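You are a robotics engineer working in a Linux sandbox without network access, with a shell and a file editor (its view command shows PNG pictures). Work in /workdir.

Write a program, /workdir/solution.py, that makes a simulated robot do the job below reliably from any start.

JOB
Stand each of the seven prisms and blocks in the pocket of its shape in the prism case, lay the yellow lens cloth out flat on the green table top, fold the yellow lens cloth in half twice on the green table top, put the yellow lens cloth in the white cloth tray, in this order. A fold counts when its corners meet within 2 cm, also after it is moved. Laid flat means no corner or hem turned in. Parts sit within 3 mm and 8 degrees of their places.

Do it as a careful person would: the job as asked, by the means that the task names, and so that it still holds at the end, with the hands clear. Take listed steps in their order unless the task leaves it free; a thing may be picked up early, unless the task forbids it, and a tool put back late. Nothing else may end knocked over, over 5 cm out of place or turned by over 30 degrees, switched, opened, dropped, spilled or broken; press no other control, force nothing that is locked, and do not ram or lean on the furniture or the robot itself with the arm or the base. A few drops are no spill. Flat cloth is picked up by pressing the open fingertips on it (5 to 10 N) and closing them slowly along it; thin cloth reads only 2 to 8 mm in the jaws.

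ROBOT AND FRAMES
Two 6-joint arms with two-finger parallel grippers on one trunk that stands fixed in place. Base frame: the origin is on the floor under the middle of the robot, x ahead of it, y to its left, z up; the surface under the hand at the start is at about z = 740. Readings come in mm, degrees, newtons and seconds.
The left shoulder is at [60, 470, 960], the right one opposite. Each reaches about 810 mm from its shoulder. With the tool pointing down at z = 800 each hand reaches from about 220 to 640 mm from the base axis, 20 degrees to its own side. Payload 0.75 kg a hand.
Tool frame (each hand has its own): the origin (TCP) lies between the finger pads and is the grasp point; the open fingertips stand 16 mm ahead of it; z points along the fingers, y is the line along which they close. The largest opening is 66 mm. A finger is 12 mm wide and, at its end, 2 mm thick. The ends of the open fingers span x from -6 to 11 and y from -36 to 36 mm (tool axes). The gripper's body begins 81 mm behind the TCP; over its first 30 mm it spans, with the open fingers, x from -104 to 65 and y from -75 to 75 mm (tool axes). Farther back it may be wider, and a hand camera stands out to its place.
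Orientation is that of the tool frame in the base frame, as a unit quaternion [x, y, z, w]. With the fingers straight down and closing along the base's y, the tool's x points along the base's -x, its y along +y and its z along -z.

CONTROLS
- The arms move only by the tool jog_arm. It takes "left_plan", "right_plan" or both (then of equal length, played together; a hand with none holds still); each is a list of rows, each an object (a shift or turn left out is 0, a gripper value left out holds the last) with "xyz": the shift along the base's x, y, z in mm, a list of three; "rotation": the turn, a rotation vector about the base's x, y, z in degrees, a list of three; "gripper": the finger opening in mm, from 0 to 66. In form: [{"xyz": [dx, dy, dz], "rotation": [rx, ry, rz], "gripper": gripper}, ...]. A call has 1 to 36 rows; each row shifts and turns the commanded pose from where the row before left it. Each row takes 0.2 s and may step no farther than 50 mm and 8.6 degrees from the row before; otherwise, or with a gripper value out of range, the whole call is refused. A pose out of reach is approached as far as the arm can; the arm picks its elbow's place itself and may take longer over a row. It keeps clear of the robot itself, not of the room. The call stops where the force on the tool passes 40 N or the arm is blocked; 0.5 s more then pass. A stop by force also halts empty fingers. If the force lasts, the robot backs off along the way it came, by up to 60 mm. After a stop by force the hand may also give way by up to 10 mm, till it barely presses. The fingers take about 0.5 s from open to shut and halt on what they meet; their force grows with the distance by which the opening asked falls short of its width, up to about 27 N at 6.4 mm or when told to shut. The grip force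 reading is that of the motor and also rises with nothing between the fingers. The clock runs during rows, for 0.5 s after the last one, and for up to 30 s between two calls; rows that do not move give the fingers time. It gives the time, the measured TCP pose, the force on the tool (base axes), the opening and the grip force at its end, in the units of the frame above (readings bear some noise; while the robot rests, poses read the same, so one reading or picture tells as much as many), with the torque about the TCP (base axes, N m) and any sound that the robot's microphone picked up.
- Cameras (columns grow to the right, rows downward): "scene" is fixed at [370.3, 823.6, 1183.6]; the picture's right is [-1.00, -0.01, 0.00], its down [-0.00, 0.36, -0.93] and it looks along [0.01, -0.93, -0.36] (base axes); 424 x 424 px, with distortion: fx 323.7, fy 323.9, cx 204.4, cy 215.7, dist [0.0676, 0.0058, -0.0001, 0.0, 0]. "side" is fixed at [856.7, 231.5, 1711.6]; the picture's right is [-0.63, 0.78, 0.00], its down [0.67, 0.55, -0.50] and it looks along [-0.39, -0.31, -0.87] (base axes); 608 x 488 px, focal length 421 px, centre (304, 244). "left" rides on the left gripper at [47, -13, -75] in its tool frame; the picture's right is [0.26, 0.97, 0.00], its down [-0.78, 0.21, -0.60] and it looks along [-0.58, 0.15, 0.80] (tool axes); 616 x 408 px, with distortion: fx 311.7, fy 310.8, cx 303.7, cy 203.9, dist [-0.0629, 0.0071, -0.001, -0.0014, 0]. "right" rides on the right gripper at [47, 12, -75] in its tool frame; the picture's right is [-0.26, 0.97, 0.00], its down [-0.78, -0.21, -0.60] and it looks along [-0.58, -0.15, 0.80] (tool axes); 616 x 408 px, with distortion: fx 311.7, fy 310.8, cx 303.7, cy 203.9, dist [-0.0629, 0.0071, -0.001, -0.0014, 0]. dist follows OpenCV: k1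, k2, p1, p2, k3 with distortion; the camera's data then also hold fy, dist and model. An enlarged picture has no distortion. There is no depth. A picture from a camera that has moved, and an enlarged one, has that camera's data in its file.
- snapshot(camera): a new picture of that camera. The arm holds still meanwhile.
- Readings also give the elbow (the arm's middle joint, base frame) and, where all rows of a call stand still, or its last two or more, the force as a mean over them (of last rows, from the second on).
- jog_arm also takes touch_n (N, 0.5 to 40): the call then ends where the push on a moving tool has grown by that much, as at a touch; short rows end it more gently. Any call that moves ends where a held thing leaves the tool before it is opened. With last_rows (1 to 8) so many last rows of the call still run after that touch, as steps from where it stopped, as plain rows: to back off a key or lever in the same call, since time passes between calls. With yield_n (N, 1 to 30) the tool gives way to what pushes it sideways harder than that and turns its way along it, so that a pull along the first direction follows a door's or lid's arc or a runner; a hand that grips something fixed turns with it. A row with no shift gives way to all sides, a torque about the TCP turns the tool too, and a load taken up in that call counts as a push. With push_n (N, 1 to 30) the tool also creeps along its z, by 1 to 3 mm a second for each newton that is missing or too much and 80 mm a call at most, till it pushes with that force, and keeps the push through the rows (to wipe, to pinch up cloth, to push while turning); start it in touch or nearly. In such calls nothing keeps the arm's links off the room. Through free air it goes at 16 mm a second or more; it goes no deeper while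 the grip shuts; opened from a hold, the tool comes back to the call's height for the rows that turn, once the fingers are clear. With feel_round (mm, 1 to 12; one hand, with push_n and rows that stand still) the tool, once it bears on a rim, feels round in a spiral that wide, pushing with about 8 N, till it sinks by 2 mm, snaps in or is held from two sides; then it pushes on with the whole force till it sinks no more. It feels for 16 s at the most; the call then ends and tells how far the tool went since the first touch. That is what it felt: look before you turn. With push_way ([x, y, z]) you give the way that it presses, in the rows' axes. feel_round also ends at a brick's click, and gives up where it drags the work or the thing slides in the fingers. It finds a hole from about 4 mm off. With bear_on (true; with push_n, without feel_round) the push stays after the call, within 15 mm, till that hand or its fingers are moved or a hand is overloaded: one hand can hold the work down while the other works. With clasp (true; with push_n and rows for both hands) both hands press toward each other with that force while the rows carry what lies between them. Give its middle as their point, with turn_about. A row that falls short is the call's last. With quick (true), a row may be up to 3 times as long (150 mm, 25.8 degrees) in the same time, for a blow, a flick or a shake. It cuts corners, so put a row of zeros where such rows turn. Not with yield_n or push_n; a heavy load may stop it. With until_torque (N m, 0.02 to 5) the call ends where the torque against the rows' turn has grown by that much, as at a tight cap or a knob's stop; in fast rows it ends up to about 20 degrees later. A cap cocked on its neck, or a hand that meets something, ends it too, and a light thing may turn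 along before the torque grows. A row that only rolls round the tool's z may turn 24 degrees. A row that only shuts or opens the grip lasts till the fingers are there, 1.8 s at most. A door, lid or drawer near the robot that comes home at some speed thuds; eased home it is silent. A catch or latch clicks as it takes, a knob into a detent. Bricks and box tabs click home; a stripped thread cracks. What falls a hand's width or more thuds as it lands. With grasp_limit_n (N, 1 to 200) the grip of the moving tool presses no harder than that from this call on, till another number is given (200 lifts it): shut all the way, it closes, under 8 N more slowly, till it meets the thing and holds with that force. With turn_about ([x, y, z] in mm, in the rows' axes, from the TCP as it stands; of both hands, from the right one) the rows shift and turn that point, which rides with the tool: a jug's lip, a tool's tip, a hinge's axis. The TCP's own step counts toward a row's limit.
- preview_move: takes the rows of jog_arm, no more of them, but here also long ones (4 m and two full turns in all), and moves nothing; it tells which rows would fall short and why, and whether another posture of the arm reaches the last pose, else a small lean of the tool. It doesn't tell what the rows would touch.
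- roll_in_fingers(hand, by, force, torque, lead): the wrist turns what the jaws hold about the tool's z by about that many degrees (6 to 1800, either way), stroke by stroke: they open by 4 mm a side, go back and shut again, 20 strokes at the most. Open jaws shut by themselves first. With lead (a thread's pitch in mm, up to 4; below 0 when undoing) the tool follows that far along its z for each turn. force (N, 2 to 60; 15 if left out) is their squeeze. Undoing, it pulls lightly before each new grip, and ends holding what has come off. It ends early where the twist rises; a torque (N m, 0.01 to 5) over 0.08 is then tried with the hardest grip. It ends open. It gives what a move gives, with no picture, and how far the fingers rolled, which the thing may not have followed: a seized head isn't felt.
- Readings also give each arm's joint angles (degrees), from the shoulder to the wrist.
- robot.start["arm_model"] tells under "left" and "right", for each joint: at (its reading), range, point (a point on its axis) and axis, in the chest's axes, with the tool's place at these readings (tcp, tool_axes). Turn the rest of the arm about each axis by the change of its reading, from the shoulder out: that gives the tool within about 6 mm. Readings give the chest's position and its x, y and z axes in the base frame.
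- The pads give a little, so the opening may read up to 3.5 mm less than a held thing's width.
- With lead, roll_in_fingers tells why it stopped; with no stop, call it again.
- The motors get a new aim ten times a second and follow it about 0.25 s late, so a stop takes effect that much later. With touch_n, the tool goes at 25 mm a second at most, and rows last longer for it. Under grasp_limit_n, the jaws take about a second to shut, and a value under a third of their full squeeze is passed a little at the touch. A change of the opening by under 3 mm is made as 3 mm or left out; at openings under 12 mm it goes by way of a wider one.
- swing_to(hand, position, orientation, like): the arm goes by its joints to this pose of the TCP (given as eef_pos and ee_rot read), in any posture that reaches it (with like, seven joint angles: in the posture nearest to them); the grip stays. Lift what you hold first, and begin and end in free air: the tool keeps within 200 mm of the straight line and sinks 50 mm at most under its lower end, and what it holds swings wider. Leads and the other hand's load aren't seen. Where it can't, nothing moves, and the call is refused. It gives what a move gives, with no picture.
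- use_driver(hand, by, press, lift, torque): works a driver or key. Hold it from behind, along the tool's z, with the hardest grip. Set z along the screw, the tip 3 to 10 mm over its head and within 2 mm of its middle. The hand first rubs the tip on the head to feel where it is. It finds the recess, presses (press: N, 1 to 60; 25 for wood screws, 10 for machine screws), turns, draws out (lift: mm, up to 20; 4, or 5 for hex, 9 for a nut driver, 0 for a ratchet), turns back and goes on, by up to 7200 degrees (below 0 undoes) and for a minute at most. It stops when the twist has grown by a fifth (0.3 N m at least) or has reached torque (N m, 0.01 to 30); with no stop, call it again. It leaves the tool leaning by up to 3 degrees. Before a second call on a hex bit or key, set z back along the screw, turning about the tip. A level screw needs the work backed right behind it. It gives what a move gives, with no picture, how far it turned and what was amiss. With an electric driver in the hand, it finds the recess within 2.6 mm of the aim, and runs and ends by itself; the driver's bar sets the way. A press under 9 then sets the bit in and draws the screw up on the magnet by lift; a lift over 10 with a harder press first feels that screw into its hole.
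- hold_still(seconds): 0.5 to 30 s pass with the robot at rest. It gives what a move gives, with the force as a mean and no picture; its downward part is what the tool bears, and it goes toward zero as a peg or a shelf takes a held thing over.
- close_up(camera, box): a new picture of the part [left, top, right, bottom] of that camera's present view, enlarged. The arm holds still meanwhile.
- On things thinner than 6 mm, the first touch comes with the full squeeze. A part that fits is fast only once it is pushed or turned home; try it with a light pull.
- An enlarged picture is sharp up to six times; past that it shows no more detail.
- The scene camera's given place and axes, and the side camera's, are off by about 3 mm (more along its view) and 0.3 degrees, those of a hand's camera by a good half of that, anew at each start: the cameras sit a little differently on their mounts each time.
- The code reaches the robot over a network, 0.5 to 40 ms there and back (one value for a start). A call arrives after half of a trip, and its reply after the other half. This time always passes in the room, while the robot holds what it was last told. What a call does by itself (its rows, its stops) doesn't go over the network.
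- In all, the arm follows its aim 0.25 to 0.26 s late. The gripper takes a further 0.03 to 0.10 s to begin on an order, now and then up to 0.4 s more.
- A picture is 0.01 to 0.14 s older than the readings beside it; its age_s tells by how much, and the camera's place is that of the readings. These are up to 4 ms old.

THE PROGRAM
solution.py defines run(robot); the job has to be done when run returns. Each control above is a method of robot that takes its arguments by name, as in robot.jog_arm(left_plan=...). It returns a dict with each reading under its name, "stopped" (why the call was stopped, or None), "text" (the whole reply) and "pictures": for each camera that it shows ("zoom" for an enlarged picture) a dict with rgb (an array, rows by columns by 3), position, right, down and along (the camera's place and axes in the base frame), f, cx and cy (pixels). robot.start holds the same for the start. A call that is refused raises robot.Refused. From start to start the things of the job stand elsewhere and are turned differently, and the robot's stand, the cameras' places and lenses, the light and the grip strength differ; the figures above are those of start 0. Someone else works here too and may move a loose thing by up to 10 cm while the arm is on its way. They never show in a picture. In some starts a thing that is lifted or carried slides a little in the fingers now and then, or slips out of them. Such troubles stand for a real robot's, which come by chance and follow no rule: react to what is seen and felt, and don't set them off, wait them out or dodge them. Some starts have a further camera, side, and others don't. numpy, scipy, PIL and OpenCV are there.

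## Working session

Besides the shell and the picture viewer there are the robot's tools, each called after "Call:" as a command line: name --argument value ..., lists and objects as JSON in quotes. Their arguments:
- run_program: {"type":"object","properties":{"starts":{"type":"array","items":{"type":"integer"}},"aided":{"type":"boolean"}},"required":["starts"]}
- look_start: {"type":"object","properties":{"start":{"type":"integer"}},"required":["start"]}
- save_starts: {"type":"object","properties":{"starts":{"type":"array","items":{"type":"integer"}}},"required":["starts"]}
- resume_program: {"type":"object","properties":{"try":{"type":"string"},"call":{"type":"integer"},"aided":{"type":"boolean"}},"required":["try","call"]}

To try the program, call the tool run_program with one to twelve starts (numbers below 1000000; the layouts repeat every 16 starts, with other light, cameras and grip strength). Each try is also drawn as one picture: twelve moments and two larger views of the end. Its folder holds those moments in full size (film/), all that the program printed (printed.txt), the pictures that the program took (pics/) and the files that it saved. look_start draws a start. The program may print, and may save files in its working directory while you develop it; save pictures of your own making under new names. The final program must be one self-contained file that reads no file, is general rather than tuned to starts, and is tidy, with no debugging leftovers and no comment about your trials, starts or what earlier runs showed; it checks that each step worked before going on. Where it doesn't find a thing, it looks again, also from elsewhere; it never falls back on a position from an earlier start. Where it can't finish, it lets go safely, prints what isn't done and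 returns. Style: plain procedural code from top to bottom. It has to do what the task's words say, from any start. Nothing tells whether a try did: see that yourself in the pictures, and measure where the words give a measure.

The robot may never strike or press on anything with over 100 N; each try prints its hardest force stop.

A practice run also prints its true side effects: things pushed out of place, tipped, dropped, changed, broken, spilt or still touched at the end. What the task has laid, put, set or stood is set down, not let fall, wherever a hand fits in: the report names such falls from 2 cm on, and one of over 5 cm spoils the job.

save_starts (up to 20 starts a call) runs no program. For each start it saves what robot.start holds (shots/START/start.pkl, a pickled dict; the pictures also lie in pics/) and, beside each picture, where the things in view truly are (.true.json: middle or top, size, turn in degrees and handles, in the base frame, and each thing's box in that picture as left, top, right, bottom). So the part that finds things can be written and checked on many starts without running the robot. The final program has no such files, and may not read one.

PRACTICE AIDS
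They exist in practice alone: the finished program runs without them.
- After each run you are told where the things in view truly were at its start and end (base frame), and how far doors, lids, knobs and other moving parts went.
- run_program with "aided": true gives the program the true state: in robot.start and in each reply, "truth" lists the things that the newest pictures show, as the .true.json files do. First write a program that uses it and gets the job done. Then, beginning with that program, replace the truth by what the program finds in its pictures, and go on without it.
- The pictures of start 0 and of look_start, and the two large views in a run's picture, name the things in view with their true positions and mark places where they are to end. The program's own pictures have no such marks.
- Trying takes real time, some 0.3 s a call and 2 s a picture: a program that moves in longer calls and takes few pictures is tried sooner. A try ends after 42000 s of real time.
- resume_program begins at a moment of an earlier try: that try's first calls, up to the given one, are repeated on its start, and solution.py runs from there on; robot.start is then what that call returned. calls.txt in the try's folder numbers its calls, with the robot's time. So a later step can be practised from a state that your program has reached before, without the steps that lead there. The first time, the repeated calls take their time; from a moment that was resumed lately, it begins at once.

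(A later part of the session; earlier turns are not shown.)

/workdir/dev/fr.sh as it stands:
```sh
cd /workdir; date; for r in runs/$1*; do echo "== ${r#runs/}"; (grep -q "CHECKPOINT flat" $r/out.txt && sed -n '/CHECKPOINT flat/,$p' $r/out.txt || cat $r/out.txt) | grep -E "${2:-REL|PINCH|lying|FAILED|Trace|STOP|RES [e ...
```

Call:
run_program --starts '[32,33,34,35,36,37,38,39,40,41,46,47]' --aided true

```text
start 32: the program ran to its end; ended at 586 s after 342 calls; force stops 0; side effects: none; picture: runs/104_start32/film.png
truly, at the start (base frame, mm): prism case middle [592.0, 110.0, 749.0], turned -123.0 degrees; triangular prism middle [319.0, 67.0, 759.0], turned 80.0 degrees; half round block middle [307.0, 275.0, 761.0], turned -98.0 degrees; right angle prism middle [370.0, 285.0, 761.0], turned -80.0 degrees; oblong block middle [303.0, 195.0, 761.0], turned -10.0 degrees; round rod lens middle [398.0, 50.0, 753.0], turned 7.0 degrees; splitter cube middle [365.0, 228.0, 761.0], turned -70.0 degrees; trapezoid prism middle [421.0, 179.0, 755.0], turned -93.0 degrees; yellow lens cloth middle [595.0, -417.0, 765.0], its own corners [[605.0, -320.0, 741.0], [604.0, -425.0, 740.0], [601.0, -554.0, 741.0], [546.0, -415.0, 761.0]], 20% lying open; green table top top [635.0, 150.0, 740.0], turned -90.0 degrees; white cloth tray inside top [376.0, -453.0, 743.0], turned -86.0 degrees; black pad middle [335.0, 200.0, 743.0], turned -90.0 degrees; white cloth tray middle [376.0, -453.0, 752.0], turned -86.0 degrees
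truly, at the end (base frame, mm): prism case middle [592.0, 110.0, 749.0], turned -123.0 degrees; triangular prism middle [319.0, 67.0, 759.0], turned 80.0 degrees; half round block middle [307.0, 275.0, 761.0], turned -98.0 degrees; right angle prism middle [370.0, 285.0, 761.0], turned -80.0 degrees; oblong block middle [303.0, 195.0, 761.0], turned -10.0 degrees; round rod lens middle [398.0, 50.0, 753.0], turned 7.0 degrees; splitter cube middle [365.0, 228.0, 761.0], turned -70.0 degrees; trapezoid prism middle [421.0, 179.0, 755.0], turned -93.0 degrees; yellow lens cloth middle [379.0, -446.0, 747.0], its own corners [[446.0, -386.0, 754.0], [437.0, -369.0, 745.0], [437.0, -369.0, 748.0], [439.0, -373.0, 748.0]], 27% lying open; green table top top [635.0, 150.0, 740.0], turned -90.0 degrees; white cloth tray inside top [381.0, -447.0, 743.0], turned -88.0 degrees; black pad middle [335.0, 200.0, 743.0], turned -90.0 degrees; white cloth tray middle [381.0, -447.0, 752.0], turned -88.0 degrees; blue t-shirt middle [587.0, 722.0, 784.0], its own corners (two of the hem, then the upper outer ends) [[493.0, 714.0, 743.0], [598.0, 741.0, 742.0], [507.0, 593.0, 752.0], [518.0, 782.0, 741.0]], the middle of its top edge [698.0, 690.0, 745.0], 12% lying open
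None

start 33: the program ran to its end; ended at 531 s after 326 calls; force stops 0; side effects: none; picture: runs/104_start33/film.png
truly, at the start (base frame, mm): prism case middle [589.0, 359.0, 749.0], turned -54.0 degrees; triangular prism middle [312.0, 317.0, 761.0], turned -65.0 degrees; half round block middle [307.0, 475.0, 761.0], turned -98.0 degrees; right angle prism middle [387.0, 527.0, 761.0], turned 12.0 degrees; oblong block middle [303.0, 395.0, 761.0], turned -10.0 degrees; round rod lens middle [398.0, 250.0, 755.0], turned 97.0 degrees; splitter cube middle [365.0, 428.0, 761.0], turned -70.0 degrees; trapezoid prism middle [383.0, 337.0, 761.0], turned 130.0 degrees; yellow lens cloth middle [562.0, -253.0, 755.0], its own corners [[566.0, -176.0, 741.0], [595.0, -231.0, 742.0], [619.0, -382.0, 741.0], [512.0, -257.0, 745.0]], 23% lying open; green table top top [635.0, 350.0, 740.0], turned -90.0 degrees; white cloth tray inside top [383.0, -244.0, 743.0], turned -106.0 degrees; white cloth tray middle [383.0, -244.0, 752.0], turned -106.0 degrees; black pad middle [335.0, 400.0, 743.0], turned -90.0 degrees
truly, at the end (base frame, mm): prism case middle [589.0, 359.0, 749.0], turned -54.0 degrees; triangular prism middle [312.0, 317.0, 761.0], turned -65.0 degrees; half round block middle [307.0, 475.0, 761.0], turned -98.0 degrees; right angle prism middle [387.0, 527.0, 761.0], turned 12.0 degrees; oblong block middle [303.0, 395.0, 761.0], turned -10.0 degrees; round rod lens middle [398.0, 250.0, 755.0], turned 97.0 degrees; splitter cube middle [365.0, 428.0, 761.0], turned -70.0 degrees; trapezoid prism middle [383.0, 337.0, 761.0], turned 130.0 degrees; yellow lens cloth middle [385.0, -249.0, 749.0], its own corners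 [[454.0, -187.0, 750.0], [446.0, -191.0, 755.0], [454.0, -197.0, 758.0], [453.0, -184.0, 745.0]], 24% lying open; green table top top [635.0, 350.0, 740.0], turned -90.0 degrees; white cloth tray inside top [399.0, -243.0, 743.0], turned -108.0 degrees; black pad middle [335.0, 400.0, 743.0], turned -90.0 degrees; white cloth tray middle [399.0, -243.0, 752.0], turned -108.0 degrees
None

start 34: the program ran to its end; ended at 558 s after 331 calls; force stops 0; side effects: none; picture: runs/104_start34/film.png
truly, at the start (base frame, mm): prism case middle [595.0, 148.0, 749.0], turned 59.0 degrees; triangular prism middle [310.0, 96.0, 761.0], turned 166.0 degrees; half round block middle [312.0, 303.0, 761.0], turned 87.0 degrees; right angle prism middle [392.0, 304.0, 761.0], turned 145.0 degrees; oblong block middle [308.0, 196.0, 761.0], turned -10.0 degrees; round rod lens middle [400.0, 104.0, 761.0], turned -106.0 degrees; splitter cube middle [359.0, 234.0, 761.0], turned 96.0 degrees; trapezoid prism middle [388.0, 161.0, 761.0], turned 113.0 degrees; yellow lens cloth middle [555.0, -416.0, 763.0], its own corners [[520.0, -325.0, 741.0], [560.0, -422.0, 740.0], [642.0, -512.0, 741.0], [488.0, -449.0, 762.0]], 21% lying open; green table top top [635.0, 150.0, 740.0], turned -90.0 degrees; white cloth tray inside top [369.0, -392.0, 743.0], turned -79.0 degrees; white cloth tray middle [369.0, -392.0, 752.0], turned -79.0 degrees; black pad middle [340.0, 201.0, 743.0], turned -90.0 degrees
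truly, at the end (base frame, mm): prism case middle [595.0, 148.0, 749.0], turned 59.0 degrees; triangular prism middle [310.0, 96.0, 761.0], turned 166.0 degrees; half round block middle [312.0, 303.0, 761.0], turned 87.0 degrees; right angle prism middle [392.0, 304.0, 761.0], turned 145.0 degrees; oblong block middle [308.0, 196.0, 761.0], turned -10.0 degrees; round rod lens middle [400.0, 104.0, 761.0], turned -106.0 degrees; splitter cube middle [359.0, 234.0, 761.0], turned 96.0 degrees; trapezoid prism middle [388.0, 161.0, 761.0], turned 113.0 degrees; yellow lens cloth middle [379.0, -388.0, 749.0], its own corners [[443.0, -321.0, 755.0], [439.0, -315.0, 745.0], [429.0, -345.0, 756.0], [432.0, -329.0, 764.0]], 26% lying open; green table top top [635.0, 150.0, 740.0], turned -90.0 degrees; white cloth tray inside top [367.0, -387.0, 743.0], turned -79.0 degrees; black pad middle [340.0, 201.0, 743.0], turned -90.0 degrees; white cloth tray middle [367.0, -387.0, 752.0], turned -79.0 degrees; blue t-shirt middle [587.0, 723.0, 784.0], its own corners (two of the hem, then the upper outer ends) [[493.0, 714.0, 743.0], [597.0, 741.0, 742.0], [506.0, 594.0, 752.0], [518.0, 782.0, 741.0]], the middle of its top edge [697.0, 690.0, 745.0], 12% lying open
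None

start 35: the program ran to its end; ended at 566 s after 341 calls; force stops 1, the hardest at 53 N; side effects: none; picture: runs/104_start35/film.png
truly, at the start (base frame, mm): prism case middle [593.0, 361.0, 749.0], turned 171.0 degrees; triangular prism middle [308.0, 332.0, 761.0], turned -164.0 degrees; half round block middle [307.0, 475.0, 761.0], turned -98.0 degrees; right angle prism middle [384.0, 513.0, 761.0], turned -52.0 degrees; oblong block middle [303.0, 395.0, 761.0], turned -10.0 degrees; round rod lens middle [385.0, 339.0, 761.0], turned 2.0 degrees; splitter cube middle [365.0, 428.0, 761.0], turned -70.0 degrees; trapezoid prism middle [410.0, 398.0, 757.0], turned -96.0 degrees; yellow lens cloth middle [576.0, -271.0, 758.0], its own corners [[520.0, -188.0, 741.0], [578.0, -225.0, 741.0], [642.0, -384.0, 741.0], [526.0, -318.0, 741.0]], 24% lying open; green table top top [635.0, 350.0, 740.0], turned -90.0 degrees; white cloth tray inside top [384.0, -163.0, 743.0], turned -104.0 degrees; white cloth tray middle [384.0, -163.0, 752.0], turned -104.0 degrees; black pad middle [335.0, 400.0, 743.0], turned -90.0 degrees
truly, at the end (base frame, mm): prism case middle [593.0, 361.0, 749.0], turned 171.0 degrees; triangular prism middle [308.0, 332.0, 761.0], turned -164.0 degrees; half round block middle [307.0, 475.0, 761.0], turned -98.0 degrees; right angle prism middle [384.0, 513.0, 761.0], turned -52.0 degrees; oblong block middle [303.0, 395.0, 761.0], turned -10.0 degrees; round rod lens middle [385.0, 339.0, 761.0], turned 2.0 degrees; splitter cube middle [365.0, 428.0, 761.0], turned -70.0 degrees; trapezoid prism middle [410.0, 398.0, 757.0], turned -96.0 degrees; yellow lens cloth middle [407.0, -160.0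, 747.0], its own corners [[489.0, -116.0, 753.0], [487.0, -108.0, 745.0], [487.0, -106.0, 745.0], [488.0, -107.0, 745.0]], 26% lying open; green table top top [635.0, 350.0, 740.0], turned -90.0 degrees; white cloth tray inside top [408.0, -162.0, 743.0], turned -105.0 degrees; white cloth tray middle [408.0, -162.0, 752.0], turned -105.0 degrees
None

start 36: the program ran to its end; ended at 517 s after 321 calls; force stops 0; side effects: none; picture: runs/104_start36/film.png
truly, at the start (base frame, mm): prism case middle [584.0, 200.0, 749.0], turned -50.0 degrees; triangular prism middle [313.0, 132.0, 761.0], turned -165.0 degrees; half round block middle [294.0, 276.0, 761.0], turned -88.0 degrees; right angle prism middle [357.0, 328.0, 761.0], turned -38.0 degrees; oblong block middle [303.0, 211.0, 761.0], turned -8.0 degrees; round rod lens middle [381.0, 122.0, 761.0], turned -80.0 degrees; splitter cube middle [359.0, 240.0, 761.0], turned -60.0 degrees; trapezoid prism middle [370.0, 178.0, 761.0], turned -92.0 degrees; yellow lens cloth middle [596.0, -466.0, 757.0], its own corners [[605.0, -364.0, 743.0], [602.0, -464.0, 741.0], [629.0, -601.0, 741.0], [539.0, -517.0, 753.0]], 22% lying open; green table top top [635.0, 150.0, 740.0], turned -90.0 degrees; white cloth tray inside top [385.0, -420.0, 743.0], turned -83.0 degrees; black pad middle [334.0, 207.0, 743.0], turned -80.0 degrees; white cloth tray middle [385.0, -420.0, 752.0], turned -83.0 degrees
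truly, at the end (base frame, mm): prism case middle [584.0, 200.0, 749.0], turned -50.0 degrees; triangular prism middle [313.0, 132.0, 761.0], turned -165.0 degrees; half round block middle [294.0, 276.0, 761.0], turned -88.0 degrees; right angle prism middle [357.0, 328.0, 761.0], turned -38.0 degrees; oblong block middle [303.0, 211.0, 761.0], turned -8.0 degrees; round rod lens middle [381.0, 122.0, 761.0], turned -80.0 degrees; splitter cube middle [359.0, 240.0, 761.0], turned -60.0 degrees; trapezoid prism middle [370.0, 178.0, 761.0], turned -92.0 degrees; yellow lens cloth middle [387.0, -419.0, 748.0], its own corners [[452.0, -355.0, 745.0], [443.0, -338.0, 749.0], [467.0, -353.0, 745.0], [434.0, -342.0, 750.0]], 27% lying open; green table top top [635.0, 150.0, 740.0], turned -90.0 degrees; white cloth tray inside top [387.0, -415.0, 743.0], turned -84.0 degrees; black pad middle [334.0, 207.0, 743.0], turned -80.0 degrees; white cloth tray middle [387.0, -415.0, 752.0], turned -84.0 degrees; blue t-shirt middle [587.0, 722.0, 784.0], its own corners (two of the hem, then the upper outer ends) [[493.0, 714.0, 743.0], [598.0, 741.0, 742.0], [507.0, 593.0, 752.0], [518.0, 782.0, 741.0]], the middle of its top edge [698.0, 690.0, 745.0], 12% lying open
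None

start 37: the program ran to its end; ended at 786 s after 469 calls; force stops 0; side effects: none; picture: runs/104_start37/film.png
truly, at the start (base frame, mm): prism case middle [575.0, 342.0, 749.0], turned 96.0 degrees; triangular prism middle [302.0, 299.0, 761.0], turned -60.0 degrees; half round block middle [307.0, 475.0, 761.0], turned -98.0 degrees; right angle prism middle [348.0, 543.0, 758.0], turned 105.0 degrees; oblong block middle [300.0, 366.0, 761.0], turned -161.0 degrees; round rod lens middle [375.0, 251.0, 753.0], turned -180.0 degrees; splitter cube middle [413.0, 430.0, 758.0], turned -81.0 degrees; trapezoid prism middle [366.0, 344.0, 761.0], turned -5.0 degrees; yellow lens cloth middle [595.0, -212.0, 760.0], its own corners [[570.0, -127.0, 741.0], [598.0, -208.0, 740.0], [661.0, -331.0, 741.0], [571.0, -242.0, 765.0]], 19% lying open; green table top top [635.0, 350.0, 740.0], turned -90.0 degrees; white cloth tray inside top [394.0, -195.0, 743.0], turned -98.0 degrees; black pad middle [335.0, 400.0, 743.0], turned -90.0 degrees; white cloth tray middle [394.0, -195.0, 752.0], turned -98.0 degrees
truly, at the end (base frame, mm): prism case middle [575.0, 342.0, 749.0], turned 96.0 degrees; triangular prism middle [302.0, 299.0, 761.0], turned -60.0 degrees; half round block middle [307.0, 475.0, 761.0], turned -98.0 degrees; right angle prism middle [348.0, 543.0, 758.0], turned 105.0 degrees; oblong block middle [300.0, 366.0, 761.0], turned -161.0 degrees; round rod lens middle [375.0, 251.0, 753.0], turned -180.0 degrees; splitter cube middle [413.0, 430.0, 758.0], turned -81.0 degrees; trapezoid prism middle [366.0, 344.0, 761.0], turned -5.0 degrees; yellow lens cloth middle [392.0, -207.0, 749.0], its own corners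 [[470.0, -157.0, 752.0], [466.0, -152.0, 745.0], [466.0, -154.0, 746.0], [464.0, -147.0, 746.0]], 24% lying open; green table top top [635.0, 350.0, 740.0], turned -90.0 degrees; white cloth tray inside top [406.0, -190.0, 743.0], turned -99.0 degrees; white cloth tray middle [406.0, -190.0, 752.0], turned -99.0 degrees
None

start 38: the program ran to its end; ended at 485 s after 281 calls; force stops 0; side effects: optics tray was pushed out of place; picture: runs/104_start38/film.png
truly, at the start (base frame, mm): prism case middle [563.0, 422.0, 749.0], turned 102.0 degrees; triangular prism middle [301.0, 303.0, 761.0], turned -25.0 degrees; half round block middle [306.0, 475.0, 761.0], turned -98.0 degrees; right angle prism middle [384.0, 506.0, 761.0], turned -7.0 degrees; oblong block middle [303.0, 395.0, 761.0], turned -10.0 degrees; round rod lens middle [394.0, 251.0, 755.0], turned 120.0 degrees; splitter cube middle [365.0, 428.0, 761.0], turned -70.0 degrees; trapezoid prism middle [387.0, 361.0, 761.0], turned -44.0 degrees; yellow lens cloth middle [612.0, -292.0, 757.0], its own corners [[560.0, -193.0, 741.0], [637.0, -259.0, 741.0], [694.0, -429.0, 741.0], [574.0, -267.0, 763.0]], 22% lying open; green table top top [635.0, 350.0, 740.0], turned -90.0 degrees; white cloth tray inside top [380.0, -208.0, 743.0], turned -76.0 degrees; white cloth tray middle [380.0, -208.0, 752.0], turned -76.0 degrees; black pad middle [335.0, 400.0, 743.0], turned -90.0 degrees
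truly, at the end (base frame, mm): prism case middle [563.0, 422.0, 749.0], turned 102.0 degrees; triangular prism middle [301.0, 303.0, 761.0], turned -25.0 degrees; half round block middle [306.0, 475.0, 761.0], turned -98.0 degrees; right angle prism middle [384.0, 506.0, 761.0], turned -7.0 degrees; oblong block middle [303.0, 395.0, 761.0], turned -10.0 degrees; round rod lens middle [394.0, 251.0, 755.0], turned 120.0 degrees; splitter cube middle [365.0, 428.0, 761.0], turned -70.0 degrees; trapezoid prism middle [387.0, 361.0, 761.0], turned -44.0 degrees; yellow lens cloth middle [412.0, -49.0, 743.0], its own corners [[555.0, -116.0, 741.0], [286.0, -122.0, 742.0], [272.0, -93.0, 741.0], [549.0, -116.0, 750.0]], 47% lying open; green table top top [635.0, 350.0, 740.0], turned -90.0 degrees; white cloth tray inside top [401.0, -425.0, 743.0], turned -76.0 degrees
the second fold

start 39: the program ran to its end; ended at 687 s after 340 calls; force stops 0; side effects: optics tray was pushed out of place; picture: runs/104_start39/film.png
truly, at the start (base frame, mm): prism case middle [563.0, 272.0, 749.0], turned 98.0 degrees; triangular prism middle [318.0, 314.0, 761.0], turned -59.0 degrees; half round block middle [296.0, 469.0, 761.0], turned -92.0 degrees; right angle prism middle [358.0, 486.0, 761.0], turned -74.0 degrees; oblong block middle [300.0, 374.0, 761.0], turned -44.0 degrees; round rod lens middle [384.0, 281.0, 761.0], turned 101.0 degrees; splitter cube middle [359.0, 429.0, 761.0], turned -64.0 degrees; trapezoid prism middle [365.0, 367.0, 761.0], turned -96.0 degrees; yellow lens cloth middle [584.0, -218.0, 763.0], its own corners [[542.0, -127.0, 741.0], [592.0, -215.0, 740.0], [653.0, -335.0, 741.0], [535.0, -246.0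, 741.0]], 20% lying open; green table top top [635.0, 350.0, 740.0], turned -90.0 degrees; white cloth tray inside top [376.0, -202.0, 743.0], turned -100.0 degrees; black pad middle [332.0, 398.0, 743.0], turned -84.0 degrees; white cloth tray middle [376.0, -202.0, 752.0], turned -100.0 degrees
truly, at the end (base frame, mm): prism case middle [563.0, 272.0, 749.0], turned 98.0 degrees; triangular prism middle [318.0, 314.0, 761.0], turned -59.0 degrees; half round block middle [296.0, 469.0, 761.0], turned -92.0 degrees; right angle prism middle [358.0, 486.0, 761.0], turned -74.0 degrees; oblong block middle [300.0, 374.0, 761.0], turned -44.0 degrees; round rod lens middle [384.0, 281.0, 761.0], turned 101.0 degrees; splitter cube middle [359.0, 429.0, 761.0], turned -64.0 degrees; trapezoid prism middle [365.0, 367.0, 761.0], turned -96.0 degrees; yellow lens cloth middle [396.0, -93.0, 742.0], its own corners [[525.0, -242.0, 757.0], [297.0, -227.0, 741.0], [309.0, 56.0, 741.0], [542.0, 37.0, 741.0]], 86% lying open; green table top top [635.0, 350.0, 740.0], turned -90.0 degrees; white cloth tray inside top [359.0, -502.0, 743.0], turned -99.0 degrees; white cloth tray middle [359.0, -502.0, 752.0], turned -99.0 degrees; black pad middle [332.0, 398.0, 743.0], turned -84.0 degrees
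EXC in see_cloth
    if 'flat' not in CKPT and _Rob.n>330: raise RuntimeError('slow spreading')
                                          ^^^^^^^^^^^^^^^^^^^^^^^^^^^^^^^^^^^^
RuntimeError: slow spreading

start 40: the program ran to its end; ended at 560 s after 341 calls; force stops 0; side effects: none; picture: runs/104_start40/film.png
truly, at the start (base frame, mm): prism case middle [551.0, 357.0, 749.0], turned 96.0 degrees; triangular prism middle [317.0, 320.0, 761.0], turned -65.0 degrees; half round block middle [310.0, 477.0, 761.0], turned -98.0 degrees; right angle prism middle [403.0, 532.0, 760.0], turned 130.0 degrees; oblong block middle [307.0, 398.0, 761.0], turned -10.0 degrees; round rod lens middle [372.0, 311.0, 761.0], turned -90.0 degrees; splitter cube middle [373.0, 450.0, 761.0], turned 51.0 degrees; trapezoid prism middle [385.0, 394.0, 761.0], turned -141.0 degrees; yellow lens cloth middle [597.0, -279.0, 757.0], its own corners [[603.0, -200.0, 741.0], [621.0, -272.0, 741.0], [589.0, -413.0, 742.0], [564.0, -297.0, 766.0]], 19% lying open; green table top top [635.0, 350.0, 740.0], turned -90.0 degrees; white cloth tray inside top [393.0, -221.0, 743.0], turned -102.0 degrees; black pad middle [339.0, 403.0, 743.0], turned -90.0 degrees; white cloth tray middle [393.0, -221.0, 752.0], turned -102.0 degrees
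truly, at the end (base frame, mm): prism case middle [551.0, 357.0, 749.0], turned 96.0 degrees; triangular prism middle [317.0, 320.0, 761.0], turned -65.0 degrees; half round block middle [310.0, 477.0, 761.0], turned -98.0 degrees; right angle prism middle [403.0, 532.0, 760.0], turned 130.0 degrees; oblong block middle [307.0, 398.0, 761.0], turned -10.0 degrees; round rod lens middle [372.0, 311.0, 761.0], turned -90.0 degrees; splitter cube middle [373.0, 450.0, 761.0], turned 51.0 degrees; trapezoid prism middle [385.0, 394.0, 761.0], turned -141.0 degrees; yellow lens cloth middle [407.0, -216.0, 747.0], its own corners [[481.0, -158.0, 745.0], [476.0, -169.0, 757.0], [476.0, -146.0, 745.0], [480.0, -162.0, 755.0]], 27% lying open; green table top top [635.0, 350.0, 740.0], turned -90.0 degrees; white cloth tray inside top [411.0, -220.0, 743.0], turned -104.0 degrees; white cloth tray middle [411.0, -220.0, 752.0], turned -104.0 degrees
None

start 41: the program ran to its end; ended at 740 s after 437 calls; force stops 0; side effects: none; picture: runs/104_start41/film.png
truly, at the start (base frame, mm): prism case middle [569.0, 392.0, 749.0], turned -59.0 degrees; triangular prism middle [315.0, 281.0, 761.0], turned 114.0 degrees; half round block middle [309.0, 476.0, 761.0], turned -99.0 degrees; right angle prism middle [373.0, 485.0, 761.0], turned -81.0 degrees; oblong block middle [304.0, 396.0, 761.0], turned -11.0 degrees; round rod lens middle [386.0, 278.0, 761.0], turned 14.0 degrees; splitter cube middle [367.0, 428.0, 761.0], turned -71.0 degrees; trapezoid prism middle [366.0, 366.0, 761.0], turned -103.0 degrees; yellow lens cloth middle [656.0, -263.0, 757.0], its own corners [[602.0, -205.0, 741.0], [672.0, -231.0, 741.0], [726.0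, -388.0, 741.0], [670.0, -214.0, 746.0]], 20% lying open; green table top top [635.0, 350.0, 740.0], turned -90.0 degrees; white cloth tray inside top [387.0, -147.0, 743.0], turned -72.0 degrees; white cloth tray middle [387.0, -147.0, 752.0], turned -72.0 degrees; black pad middle [337.0, 400.0, 743.0], turned -91.0 degrees
truly, at the end (base frame, mm): prism case middle [569.0, 392.0, 749.0], turned -59.0 degrees; triangular prism middle [315.0, 281.0, 761.0], turned 114.0 degrees; half round block middle [309.0, 476.0, 761.0], turned -99.0 degrees; right angle prism middle [373.0, 485.0, 761.0], turned -81.0 degrees; oblong block middle [304.0, 396.0, 761.0], turned -11.0 degrees; round rod lens middle [386.0, 278.0, 761.0], turned 14.0 degrees; splitter cube middle [367.0, 428.0, 761.0], turned -71.0 degrees; trapezoid prism middle [366.0, 366.0, 761.0], turned -103.0 degrees; yellow lens cloth middle [363.0, -152.0, 748.0], its own corners [[397.0, -65.0, 747.0], [396.0, -68.0, 753.0], [397.0, -87.0, 762.0], [397.0, -65.0, 745.0]], 26% lying open; green table top top [635.0, 350.0, 740.0], turned -90.0 degrees; white cloth tray inside top [361.0, -151.0, 743.0], turned -67.0 degrees; white cloth tray middle [361.0, -151.0, 752.0], turned -67.0 degrees
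None

start 46: the program ran to its end; ended at 637 s after 383 calls; force stops 0; side effects: none; picture: runs/104_start46/film.png
truly, at the start (base frame, mm): prism case middle [533.0, 256.0, 749.0], turned -65.0 degrees; triangular prism middle [250.0, 103.0, 749.0], turned 161.0 degrees; half round block middle [281.0, 357.0, 761.0], turned -74.0 degrees; right angle prism middle [346.0, 351.0, 761.0], turned -27.0 degrees; oblong block middle [253.0, 245.0, 761.0], turned -10.0 degrees; round rod lens middle [319.0, 104.0, 755.0], turned -153.0 degrees; splitter cube middle [361.0, 260.0, 758.0], turned -177.0 degrees; trapezoid prism middle [332.0, 203.0, 761.0], turned 172.0 degrees; yellow lens cloth middle [538.0, -396.0, 760.0], its own corners [[531.0, -311.0, 741.0], [566.0, -400.0, 744.0], [564.0, -526.0, 741.0], [509.0, -399.0, 760.0]], 19% lying open; green table top top [585.0, 200.0, 740.0], turned -90.0 degrees; white cloth tray inside top [339.0, -387.0, 743.0], turned -101.0 degrees; black pad middle [285.0, 250.0, 743.0], turned -90.0 degrees; white cloth tray middle [339.0, -387.0, 752.0], turned -101.0 degrees
truly, at the end (base frame, mm): prism case middle [533.0, 256.0, 749.0], turned -65.0 degrees; triangular prism middle [250.0, 103.0, 749.0], turned 161.0 degrees; half round block middle [281.0, 357.0, 761.0], turned -74.0 degrees; right angle prism middle [346.0, 351.0, 761.0], turned -27.0 degrees; oblong block middle [253.0, 245.0, 761.0], turned -10.0 degrees; round rod lens middle [319.0, 104.0, 755.0], turned -153.0 degrees; splitter cube middle [361.0, 260.0, 758.0], turned -177.0 degrees; trapezoid prism middle [332.0, 203.0, 761.0], turned 172.0 degrees; yellow lens cloth middle [360.0, -386.0, 748.0], its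 own corners [[435.0, -328.0, 747.0], [431.0, -329.0, 752.0], [428.0, -323.0, 755.0], [432.0, -348.0, 753.0]], 26% lying open; green table top top [585.0, 200.0, 740.0], turned -90.0 degrees; white cloth tray inside top [366.0, -388.0, 743.0], turned -105.0 degrees; black pad middle [285.0, 250.0, 743.0], turned -90.0 degrees; white cloth tray middle [366.0, -388.0, 752.0], turned -105.0 degrees; blue t-shirt middle [537.0, 772.0, 784.0], its own corners (two of the hem, then the upper outer ends) [[443.0, 764.0, 743.0], [548.0, 791.0, 742.0], [457.0, 643.0, 752.0], [468.0, 832.0, 741.0]], the middle of its top edge [648.0, 740.0, 745.0], 12% lying open
None

start 47: the program ran to its end; ended at 650 s after 383 calls; force stops 0; side effects: none; picture: runs/104_start47/film.png
truly, at the start (base frame, mm): prism case middle [567.0, 135.0, 749.0], turned 54.0 degrees; triangular prism middle [310.0, 92.0, 761.0], turned -5.0 degrees; half round block middle [298.0, 269.0, 761.0], turned -97.0 degrees; right angle prism middle [362.0, 280.0, 761.0], turned -79.0 degrees; oblong block middle [292.0, 347.0, 751.0], turned -97.0 degrees; round rod lens middle [388.0, 43.0, 753.0], turned 1.0 degrees; splitter cube middle [412.0, 233.0, 752.0], turned 103.0 degrees; trapezoid prism middle [358.0, 161.0, 761.0], turned -101.0 degrees; yellow lens cloth middle [588.0, -404.0, 755.0], its own corners [[531.0, -339.0, 741.0], [600.0, -397.0, 741.0], [668.0, -513.0, 741.0], [558.0, -409.0, 772.0]], 20% lying open; green table top top [635.0, 150.0, 740.0], turned -90.0 degrees; white cloth tray inside top [393.0, -432.0, 743.0], turned -97.0 degrees; black pad middle [328.0, 195.0, 743.0], turned -89.0 degrees; white cloth tray middle [393.0, -432.0, 752.0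], turned -97.0 degrees
truly, at the end (base frame, mm): prism case middle [567.0, 135.0, 749.0], turned 54.0 degrees; triangular prism middle [310.0, 92.0, 761.0], turned -5.0 degrees; half round block middle [298.0, 269.0, 761.0], turned -97.0 degrees; right angle prism middle [362.0, 280.0, 761.0], turned -79.0 degrees; oblong block middle [292.0, 347.0, 751.0], turned -97.0 degrees; round rod lens middle [388.0, 43.0, 753.0], turned 1.0 degrees; splitter cube middle [412.0, 233.0, 752.0], turned 103.0 degrees; trapezoid prism middle [358.0, 161.0, 761.0], turned -101.0 degrees; yellow lens cloth middle [398.0, -424.0, 748.0], its own corners [[470.0, -362.0, 745.0], [464.0, -361.0, 751.0], [465.0, -352.0, 755.0], [470.0, -377.0, 758.0]], 27% lying open; green table top top [635.0, 150.0, 740.0], turned -90.0 degrees; white cloth tray inside top [404.0, -426.0, 743.0], turned -96.0 degrees; black pad middle [328.0, 195.0, 743.0], turned -89.0 degrees; white cloth tray middle [404.0, -426.0, 752.0], turned -96.0 degrees; blue t-shirt middle [587.0, 722.0, 784.0], its own corners (two of the hem, then the upper outer ends) [[493.0, 714.0, 743.0], [598.0, 741.0, 742.0], [507.0, 593.0, 752.0], [518.0, 782.0, 741.0]], the middle of its top edge [698.0, 690.0, 745.0], 12% lying open
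None
```

```bash
cd /workdir && dev/fr.sh 104 "REL (seen|landed|trod)|FAILED|Error|STOP|RES (fold2|tow|stowed|end)|verdict False" | tr '\n' '~' | sed -E 's/~[0-9]+ tow max/ >/g; s/~[0-9]+ (stowed|end|FAILED) / \1 /g' | tr '~' '\n' | cut -d' ' -f2- | cut -c1-130
```

```text
Jan  4 06:42:29 UTC 2027
104_start32
seen |l 1:+2 -6 z8 |r 0:-5 +7 z6
landed |l 1:+3 +0 z11 2:+35 +6 z9 |r 0:-6 +6 z7 3:+22 -5 z5
trod |l 1:-12 -1 z8 2:-3 +3 z7 |r 0:-11 -5 z7 3:-5 -11 z17
seen |l |r 1:-6 +6 z4 2:+0 +8 z9
landed |l |r 0:+28 -10 z10 1:-6 -3 z3 2:+1 -2 z11 3:+12 +1 z31
trod |l |r 0:-41 -17 z11 1:-38 -16 z0 2:-38 -16 z1 3:-38 -14 z1
fold2 max 11 > 13 > 17 > 17 > 22 > 22 stowed max 21 FAILED None end max 21
104_start33
seen |l 3:-3 -9 z0 |r 2:+3 -5 z0
landed |l 0:+24 -6 z15 3:-1 -8 z0 |r 1:+21 -12 z16 2:-2 -7 z1
trod |l 0:-3 -2 z7 3:-5 -6 z0 |r 1:+0 -13 z1 2:-2 -9 z0
seen |l |r 0:+5 +0 z7 3:+3 -4 z0
landed |l |r 0:+1 +2 z8 1:+35 -1 z11 2:+38 -6 z6 3:-1 -3 z0
trod |l |r 0:-27 -3 z2 1:-25 -4 z10 2:-30 -2 z18 3:-26 -8 z0
fold2 max 19 > 18 > 21 > 22 > 23 > 22 stowed max 18 FAILED None end max 18
104_start34
seen |l 1:+3 -1 z0 |r 2:+0 +2 z0
landed |l 0:+32 -5 z3 1:+6 -16 z0 |r 2:+2 +4 z0 3:+18 +1 z19
trod |l 0:-10 +1 z11 1:-6 -10 z0 |r 2:-4 -10 z0 3:-6 -15 z0
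seen |l |r 0:+1 +13 z11 1:+2 +5 z0
landed |l |r 0:-10 +3 z13 1:-9 -5 z0 2:+47 +6 z11 3:+40 -2 z6
trod |l |r 0:-29 -14 z10 1:-30 -21 z0 2:-4 -23 z11 3:-16 -19 z20
fold2 max 28 > 30 > 30 > 29 > 36 > 35 stowed max 33 FAILED None end max 33
104_start35
seen |l 1:-2 +2 z0 |r 0:-3 -2 z0
landed |l 1:-8 +1 z2 2:+19 -5 z13 |r 0:-5 -3 z0 3:+24 -7 z9
trod |l 1:-12 +7 z0 2:-11 +7 z1 |r 0:-7 -5 z0 3:-5 -8 z9
STOPPED jog_arm stopped in row 11 (right hand): the force on the tool passed its limit at 53 N (the readings are from after the st
seen |l |r 1:-3 -2 z0 2:-3 -2 z1
landed |l |r 0:+28 -8 z13 1:-5 -9 z0 2:-5 -9 z1 3:+15 +4 z33
trod |l |r 0:-46 -24 z15 1:-46 -23 z0 2:-47 -25 z0 3:-47 -21 z0
fold2 max 15 > 12 > 14 > 14 > 13 > 13 stowed max 13 FAILED None end max 13
104_start36
seen |l 1:-6 -9 z6 |r 2:-3 -5 z2
landed |l 0:+16 -5 z14 1:-5 -5 z7 |r 2:-16 -21 z3 3:+15 -14 z19
trod |l 0:-13 +6 z1 1:-11 -9 z5 |r 2:-9 -15 z3 3:+2 +1 z1
seen |l |r 0:+0 +6 z1 1:-2 -6 z5
landed |l |r 0:-2 +4 z1 1:-4 -7 z0 2:+22 -11 z23 3:+19 -19 z20
trod |l |r 0:-12 -17 z0 1:-12 -28 z0 2:-29 -21 z0 3:-13 -46 z0
fold2 max 30 > 34 > 34 > 35 > 37 > 35 stowed max 35
verdict False true 35 FAILED None end max 35
104_start37
seen |l 1:-9 +1 z1 |r 0:-8 -13 z0
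landed |l 1:-5 +2 z1 2:+20 +6 z7 |r 0:-18 -17 z0 3:+21 -8 z10
trod |l 1:-8 +7 z1 2:-8 +7 z3 |r 0:-19 -16 z0 3:-13 -14 z8
STOPPED jog_arm stopped in row 5 (left hand): the held thing left the tool; the commanded pose is now the measured one
seen |l |r 1:-8 -9 z1 2:-7 -8 z2
landed |l |r 0:+23 -16 z16 1:-10 -10 z1 2:-10 -8 z3 3:+21 -22 z19
trod |l |r 0:-40 -7 z8 1:-43 -15 z0 2:-43 -14 z1 3:-41 -17 z2
fold2 max 12 > 12 > 12 > 10 > 14 > 15 stowed max 13 FAILED None end max 13
104_start38
seen |l 0:-5 +2 z2 |r 1:-4 -5 z0
landed |l 0:-8 +5 z3 3:+17 +10 z14 |r 1:-1 +0 z0 2:+26 -5 z7
trod |l 0:-12 +7 z0 3:-10 +10 z9 |r 1:+3 -1 z0 2:-7 -16 z0
verdict False true 284
fold2 max 284 FAILED the second fold end max 284
104_start39
STOPPED jog_arm stopped in row 4 (right hand): the held thing left the tool; the commanded pose is now the measured one
r=(f or fold_and_stow)(); log(FAILED,r); print(r)
if flat not in CKPT and _Rob.n>330: raise RuntimeError(slow spreading)
slow spreading
104_start40
seen |l 0:+0 -7 z7 |r 1:+0 -2 z0
landed |l 0:-5 +0 z1 3:+24 +2 z6 |r 1:+4 -2 z0 2:+31 -1 z17
trod |l 0:-7 -1 z0 3:-4 +1 z8 |r 1:-6 -5 z0 2:-5 -5 z10
seen |l |r 0:-1 -3 z0 3:+5 +3 z8
landed |l |r 0:-1 -4 z0 1:+37 -7 z10 2:+23 +12 z31 3:+4 -1 z10
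trod |l |r 0:-34 -11 z0 1:-34 -15 z16 2:-42 -22 z0 3:-33 -6 z10
fold2 max 20 > 22 > 23 > 24 > 23 > 26 stowed max 26 FAILED None end max 26
104_start41
seen |l 3:+1 +1 z0 |r 2:-4 +2 z0
landed |l 0:+24 +9 z6 3:+4 +5 z0 |r 1:+22 +0 z8 2:-5 +0 z5
trod |l 0:+1 +10 z6 3:-1 +2 z0 |r 1:-4 -9 z7 2:-10 -6 z0
seen |l |r 0:-1 +10 z5 3:-5 +5 z0
landed |l |r 0:-3 +6 z8 1:+28 -1 z15 2:+35 -3 z5 3:-8 +2 z0
trod |l |r 0:-45 -22 z2 1:-44 -24 z7 2:-32 -25 z20 3:-46 -23 z0
fold2 max 24 > 26 > 25 > 22 > 26 > 29 stowed max 28 FAILED None end max 28
104_start46
seen |l 0:+0 -2 z6 |r 3:-1 -1 z3
landed |l 0:-5 +2 z4 1:+24 +4 z7 |r 2:+18 -5 z19 3:+0 -1 z3
trod |l 0:-15 -4 z3 1:-5 -4 z11 |r 2:-7 -13 z2 3:-6 -13 z1
seen |l |r 0:-1 +1 z3 1:+10 +0 z11
landed |l |r 0:+0 +10 z4 1:+10 +13 z13 2:+29 +5 z16 3:+32 +3 z12
trod |l |r 0:-34 +0 z1 1:-31 -1 z4 2:-34 -12 z5 3:-32 +0 z10
fold2 max 13 > 21 > 23 > 23 > 25 > 25 stowed max 25 FAILED None end max 25
104_start47
seen |l 0:-5 +1 z7 |r 3:-7 +3 z0
landed |l 0:-5 +11 z10 1:+27 +6 z4 |r 2:+14 -2 z19 3:-8 +0 z0
trod |l 0:-21 +2 z2 1:+0 -6 z12 |r 2:-5 -2 z4 3:-8 -3 z0
seen |l |r 0:-7 +4 z2 1:+13 -3 z13
landed |l |r 0:-5 +6 z1 1:+12 +2 z11 2:+13 -4 z28 3:+27 -1 z7
trod |l |r 0:-44 -21 z0 1:-40 -26 z3 2:-50 -39 z1 3:-43 -16 z12
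fold2 max 26 > 28 > 28 > 27 > 25 > 25 stowed max 25 FAILED None end max 26
```

```bash
cd /workdir && python3 dev/fm.py 6 300 104_start46:packet:stowed:s 104_start46:packet:stowed:r:down,"let go" 104_start32:packet:stowed:s 104_start32:packet:stowed:r:down,"let go" 104_start40:brought2:packet:r:landed,"let go",step,under 104_start34:brought2:packet:r:landed,"let go",step,under 104_start41:brought2:packet:r:landed,"let go",step,under  2>&1 | tail -3; dev/fr.sh 104 "REL (step)" | cut -d' ' -f2- | cut -c1-100 | sed 's/step |l |r//' | paste - - - - | cut -c1-220
```

```text
Jan  4 06:42:42 UTC 2027	104_start32	step |r 0:+2 -19 z2 1:+2 -14 z-1 2:+6 -13 z0 3:-4 -17 z0	step |r 0:-14 -15 z12 1:-13 -14 z-1 2:-9 -14 z0 3:-15 -12 z7
step |r 0:-38 -16 z13 1:-38 -18 z-1 2:-36 -16 z0 3:-37 -14 z1	104_start33	step |r 0:+3 -3 z0 1:+13 -1 z11 2:+18 -3 z16 3:+3 -6 z-1	step |r 0:+5 -3 z0 1:+3 -6 z0 2:+3 -2 z1 3:+5 -8 z-1
step |r 0:-23 -3 z0 1:-24 -5 z7 2:-24 -1 z17 3:-24 -7 z-1	104_start34	step |r 0:-14 -14 z11 1:-11 -20 z0 2:+20 -24 z7 3:+8 -17 z19	step |r 0:-16 -10 z3 1:-12 -21 z0 2:+16 -24 z9 3:+0 -17 z16
step |r 0:-30 -13 z6 1:-29 -22 z0 2:-6 -24 z9 3:-18 -19 z17	104_start35	step |r 0:+6 -23 z7 1:-2 -24 z0 2:-1 -24 z0 3:-1 -21 z1	step |r 0:-12 -25 z24 1:-19 -24 z0 2:-21 -27 z0 3:-18 -21 z1
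step |r 0:-36 -27 z24 1:-44 -25 z0 2:-45 -27 z0 3:-43 -21 z0	104_start36	step |r 0:-1 -16 z1 1:-3 -27 z1 2:-8 -26 z2 3:-2 -44 z1	step |r 0:-5 -16 z-1 1:-9 -26 z0 2:-20 -23 z0 3:-10 -46 z0
step |r 0:-12 -19 z0 1:-12 -28 z0 2:-30 -22 z0 3:-12 -47 z0	104_start37	step |r 0:-3 -10 z3 1:-8 -16 z-1 2:-7 -15 z0 3:-7 -17 z1	step |r 0:-7 -10 z5 1:-15 -16 z-1 2:-15 -14 z0 3:-14 -16 z1
step |r 0:-35 -9 z5 1:-42 -16 z-1 2:-42 -15 z0 3:-41 -17 z1	104_start38	104_start39	104_start40
step |r 0:+3 -14 z-1 1:+23 -19 z9 2:+0 -28 z0 3:+5 -10 z1	step |r 0:-5 -15 z-1 1:-2 -16 z19 2:-13 -25 z9 3:-1 -11 z7	step |r 0:-32 -16 z-1 1:-26 -19 z21 2:-37 -25 z16 3:-27 -12 z10	104_start41
step |r 0:+1 -17 z1 1:+9 -23 z8 2:+19 -21 z14 3:+0 -20 z0	step |r 0:-19 -21 z2 1:-17 -24 z2 2:+1 -29 z20 3:-20 -21 z0	step |r 0:-44 -22 z3 1:-42 -24 z10 2:-26 -29 z19 3:-45 -24 z0	104_start46
step |r 0:-1 -2 z-1 1:+3 -3 z0 2:+3 -13 z6 3:+10 -4 z4	step |r 0:-5 -1 z-1 1:-4 -2 z0 2:-6 -13 z6 3:-6 -1 z5	step |r 0:-31 -2 z-1 1:-30 -2 z0 2:-31 -14 z4 3:-31 -2 z7	104_start47
step |r 0:+0 -20 z0 1:+11 -25 z1 2:-1 -37 z1 3:+4 -18 z5	step |r 0:-16 -21 z-1 1:-16 -24 z1 2:-26 -38 z1 3:-8 -12 z15	step |r 0:-44 -23 z-1 1:-41 -26 z0 2:-51 -38 z0 3:-39 -19 z13	
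```

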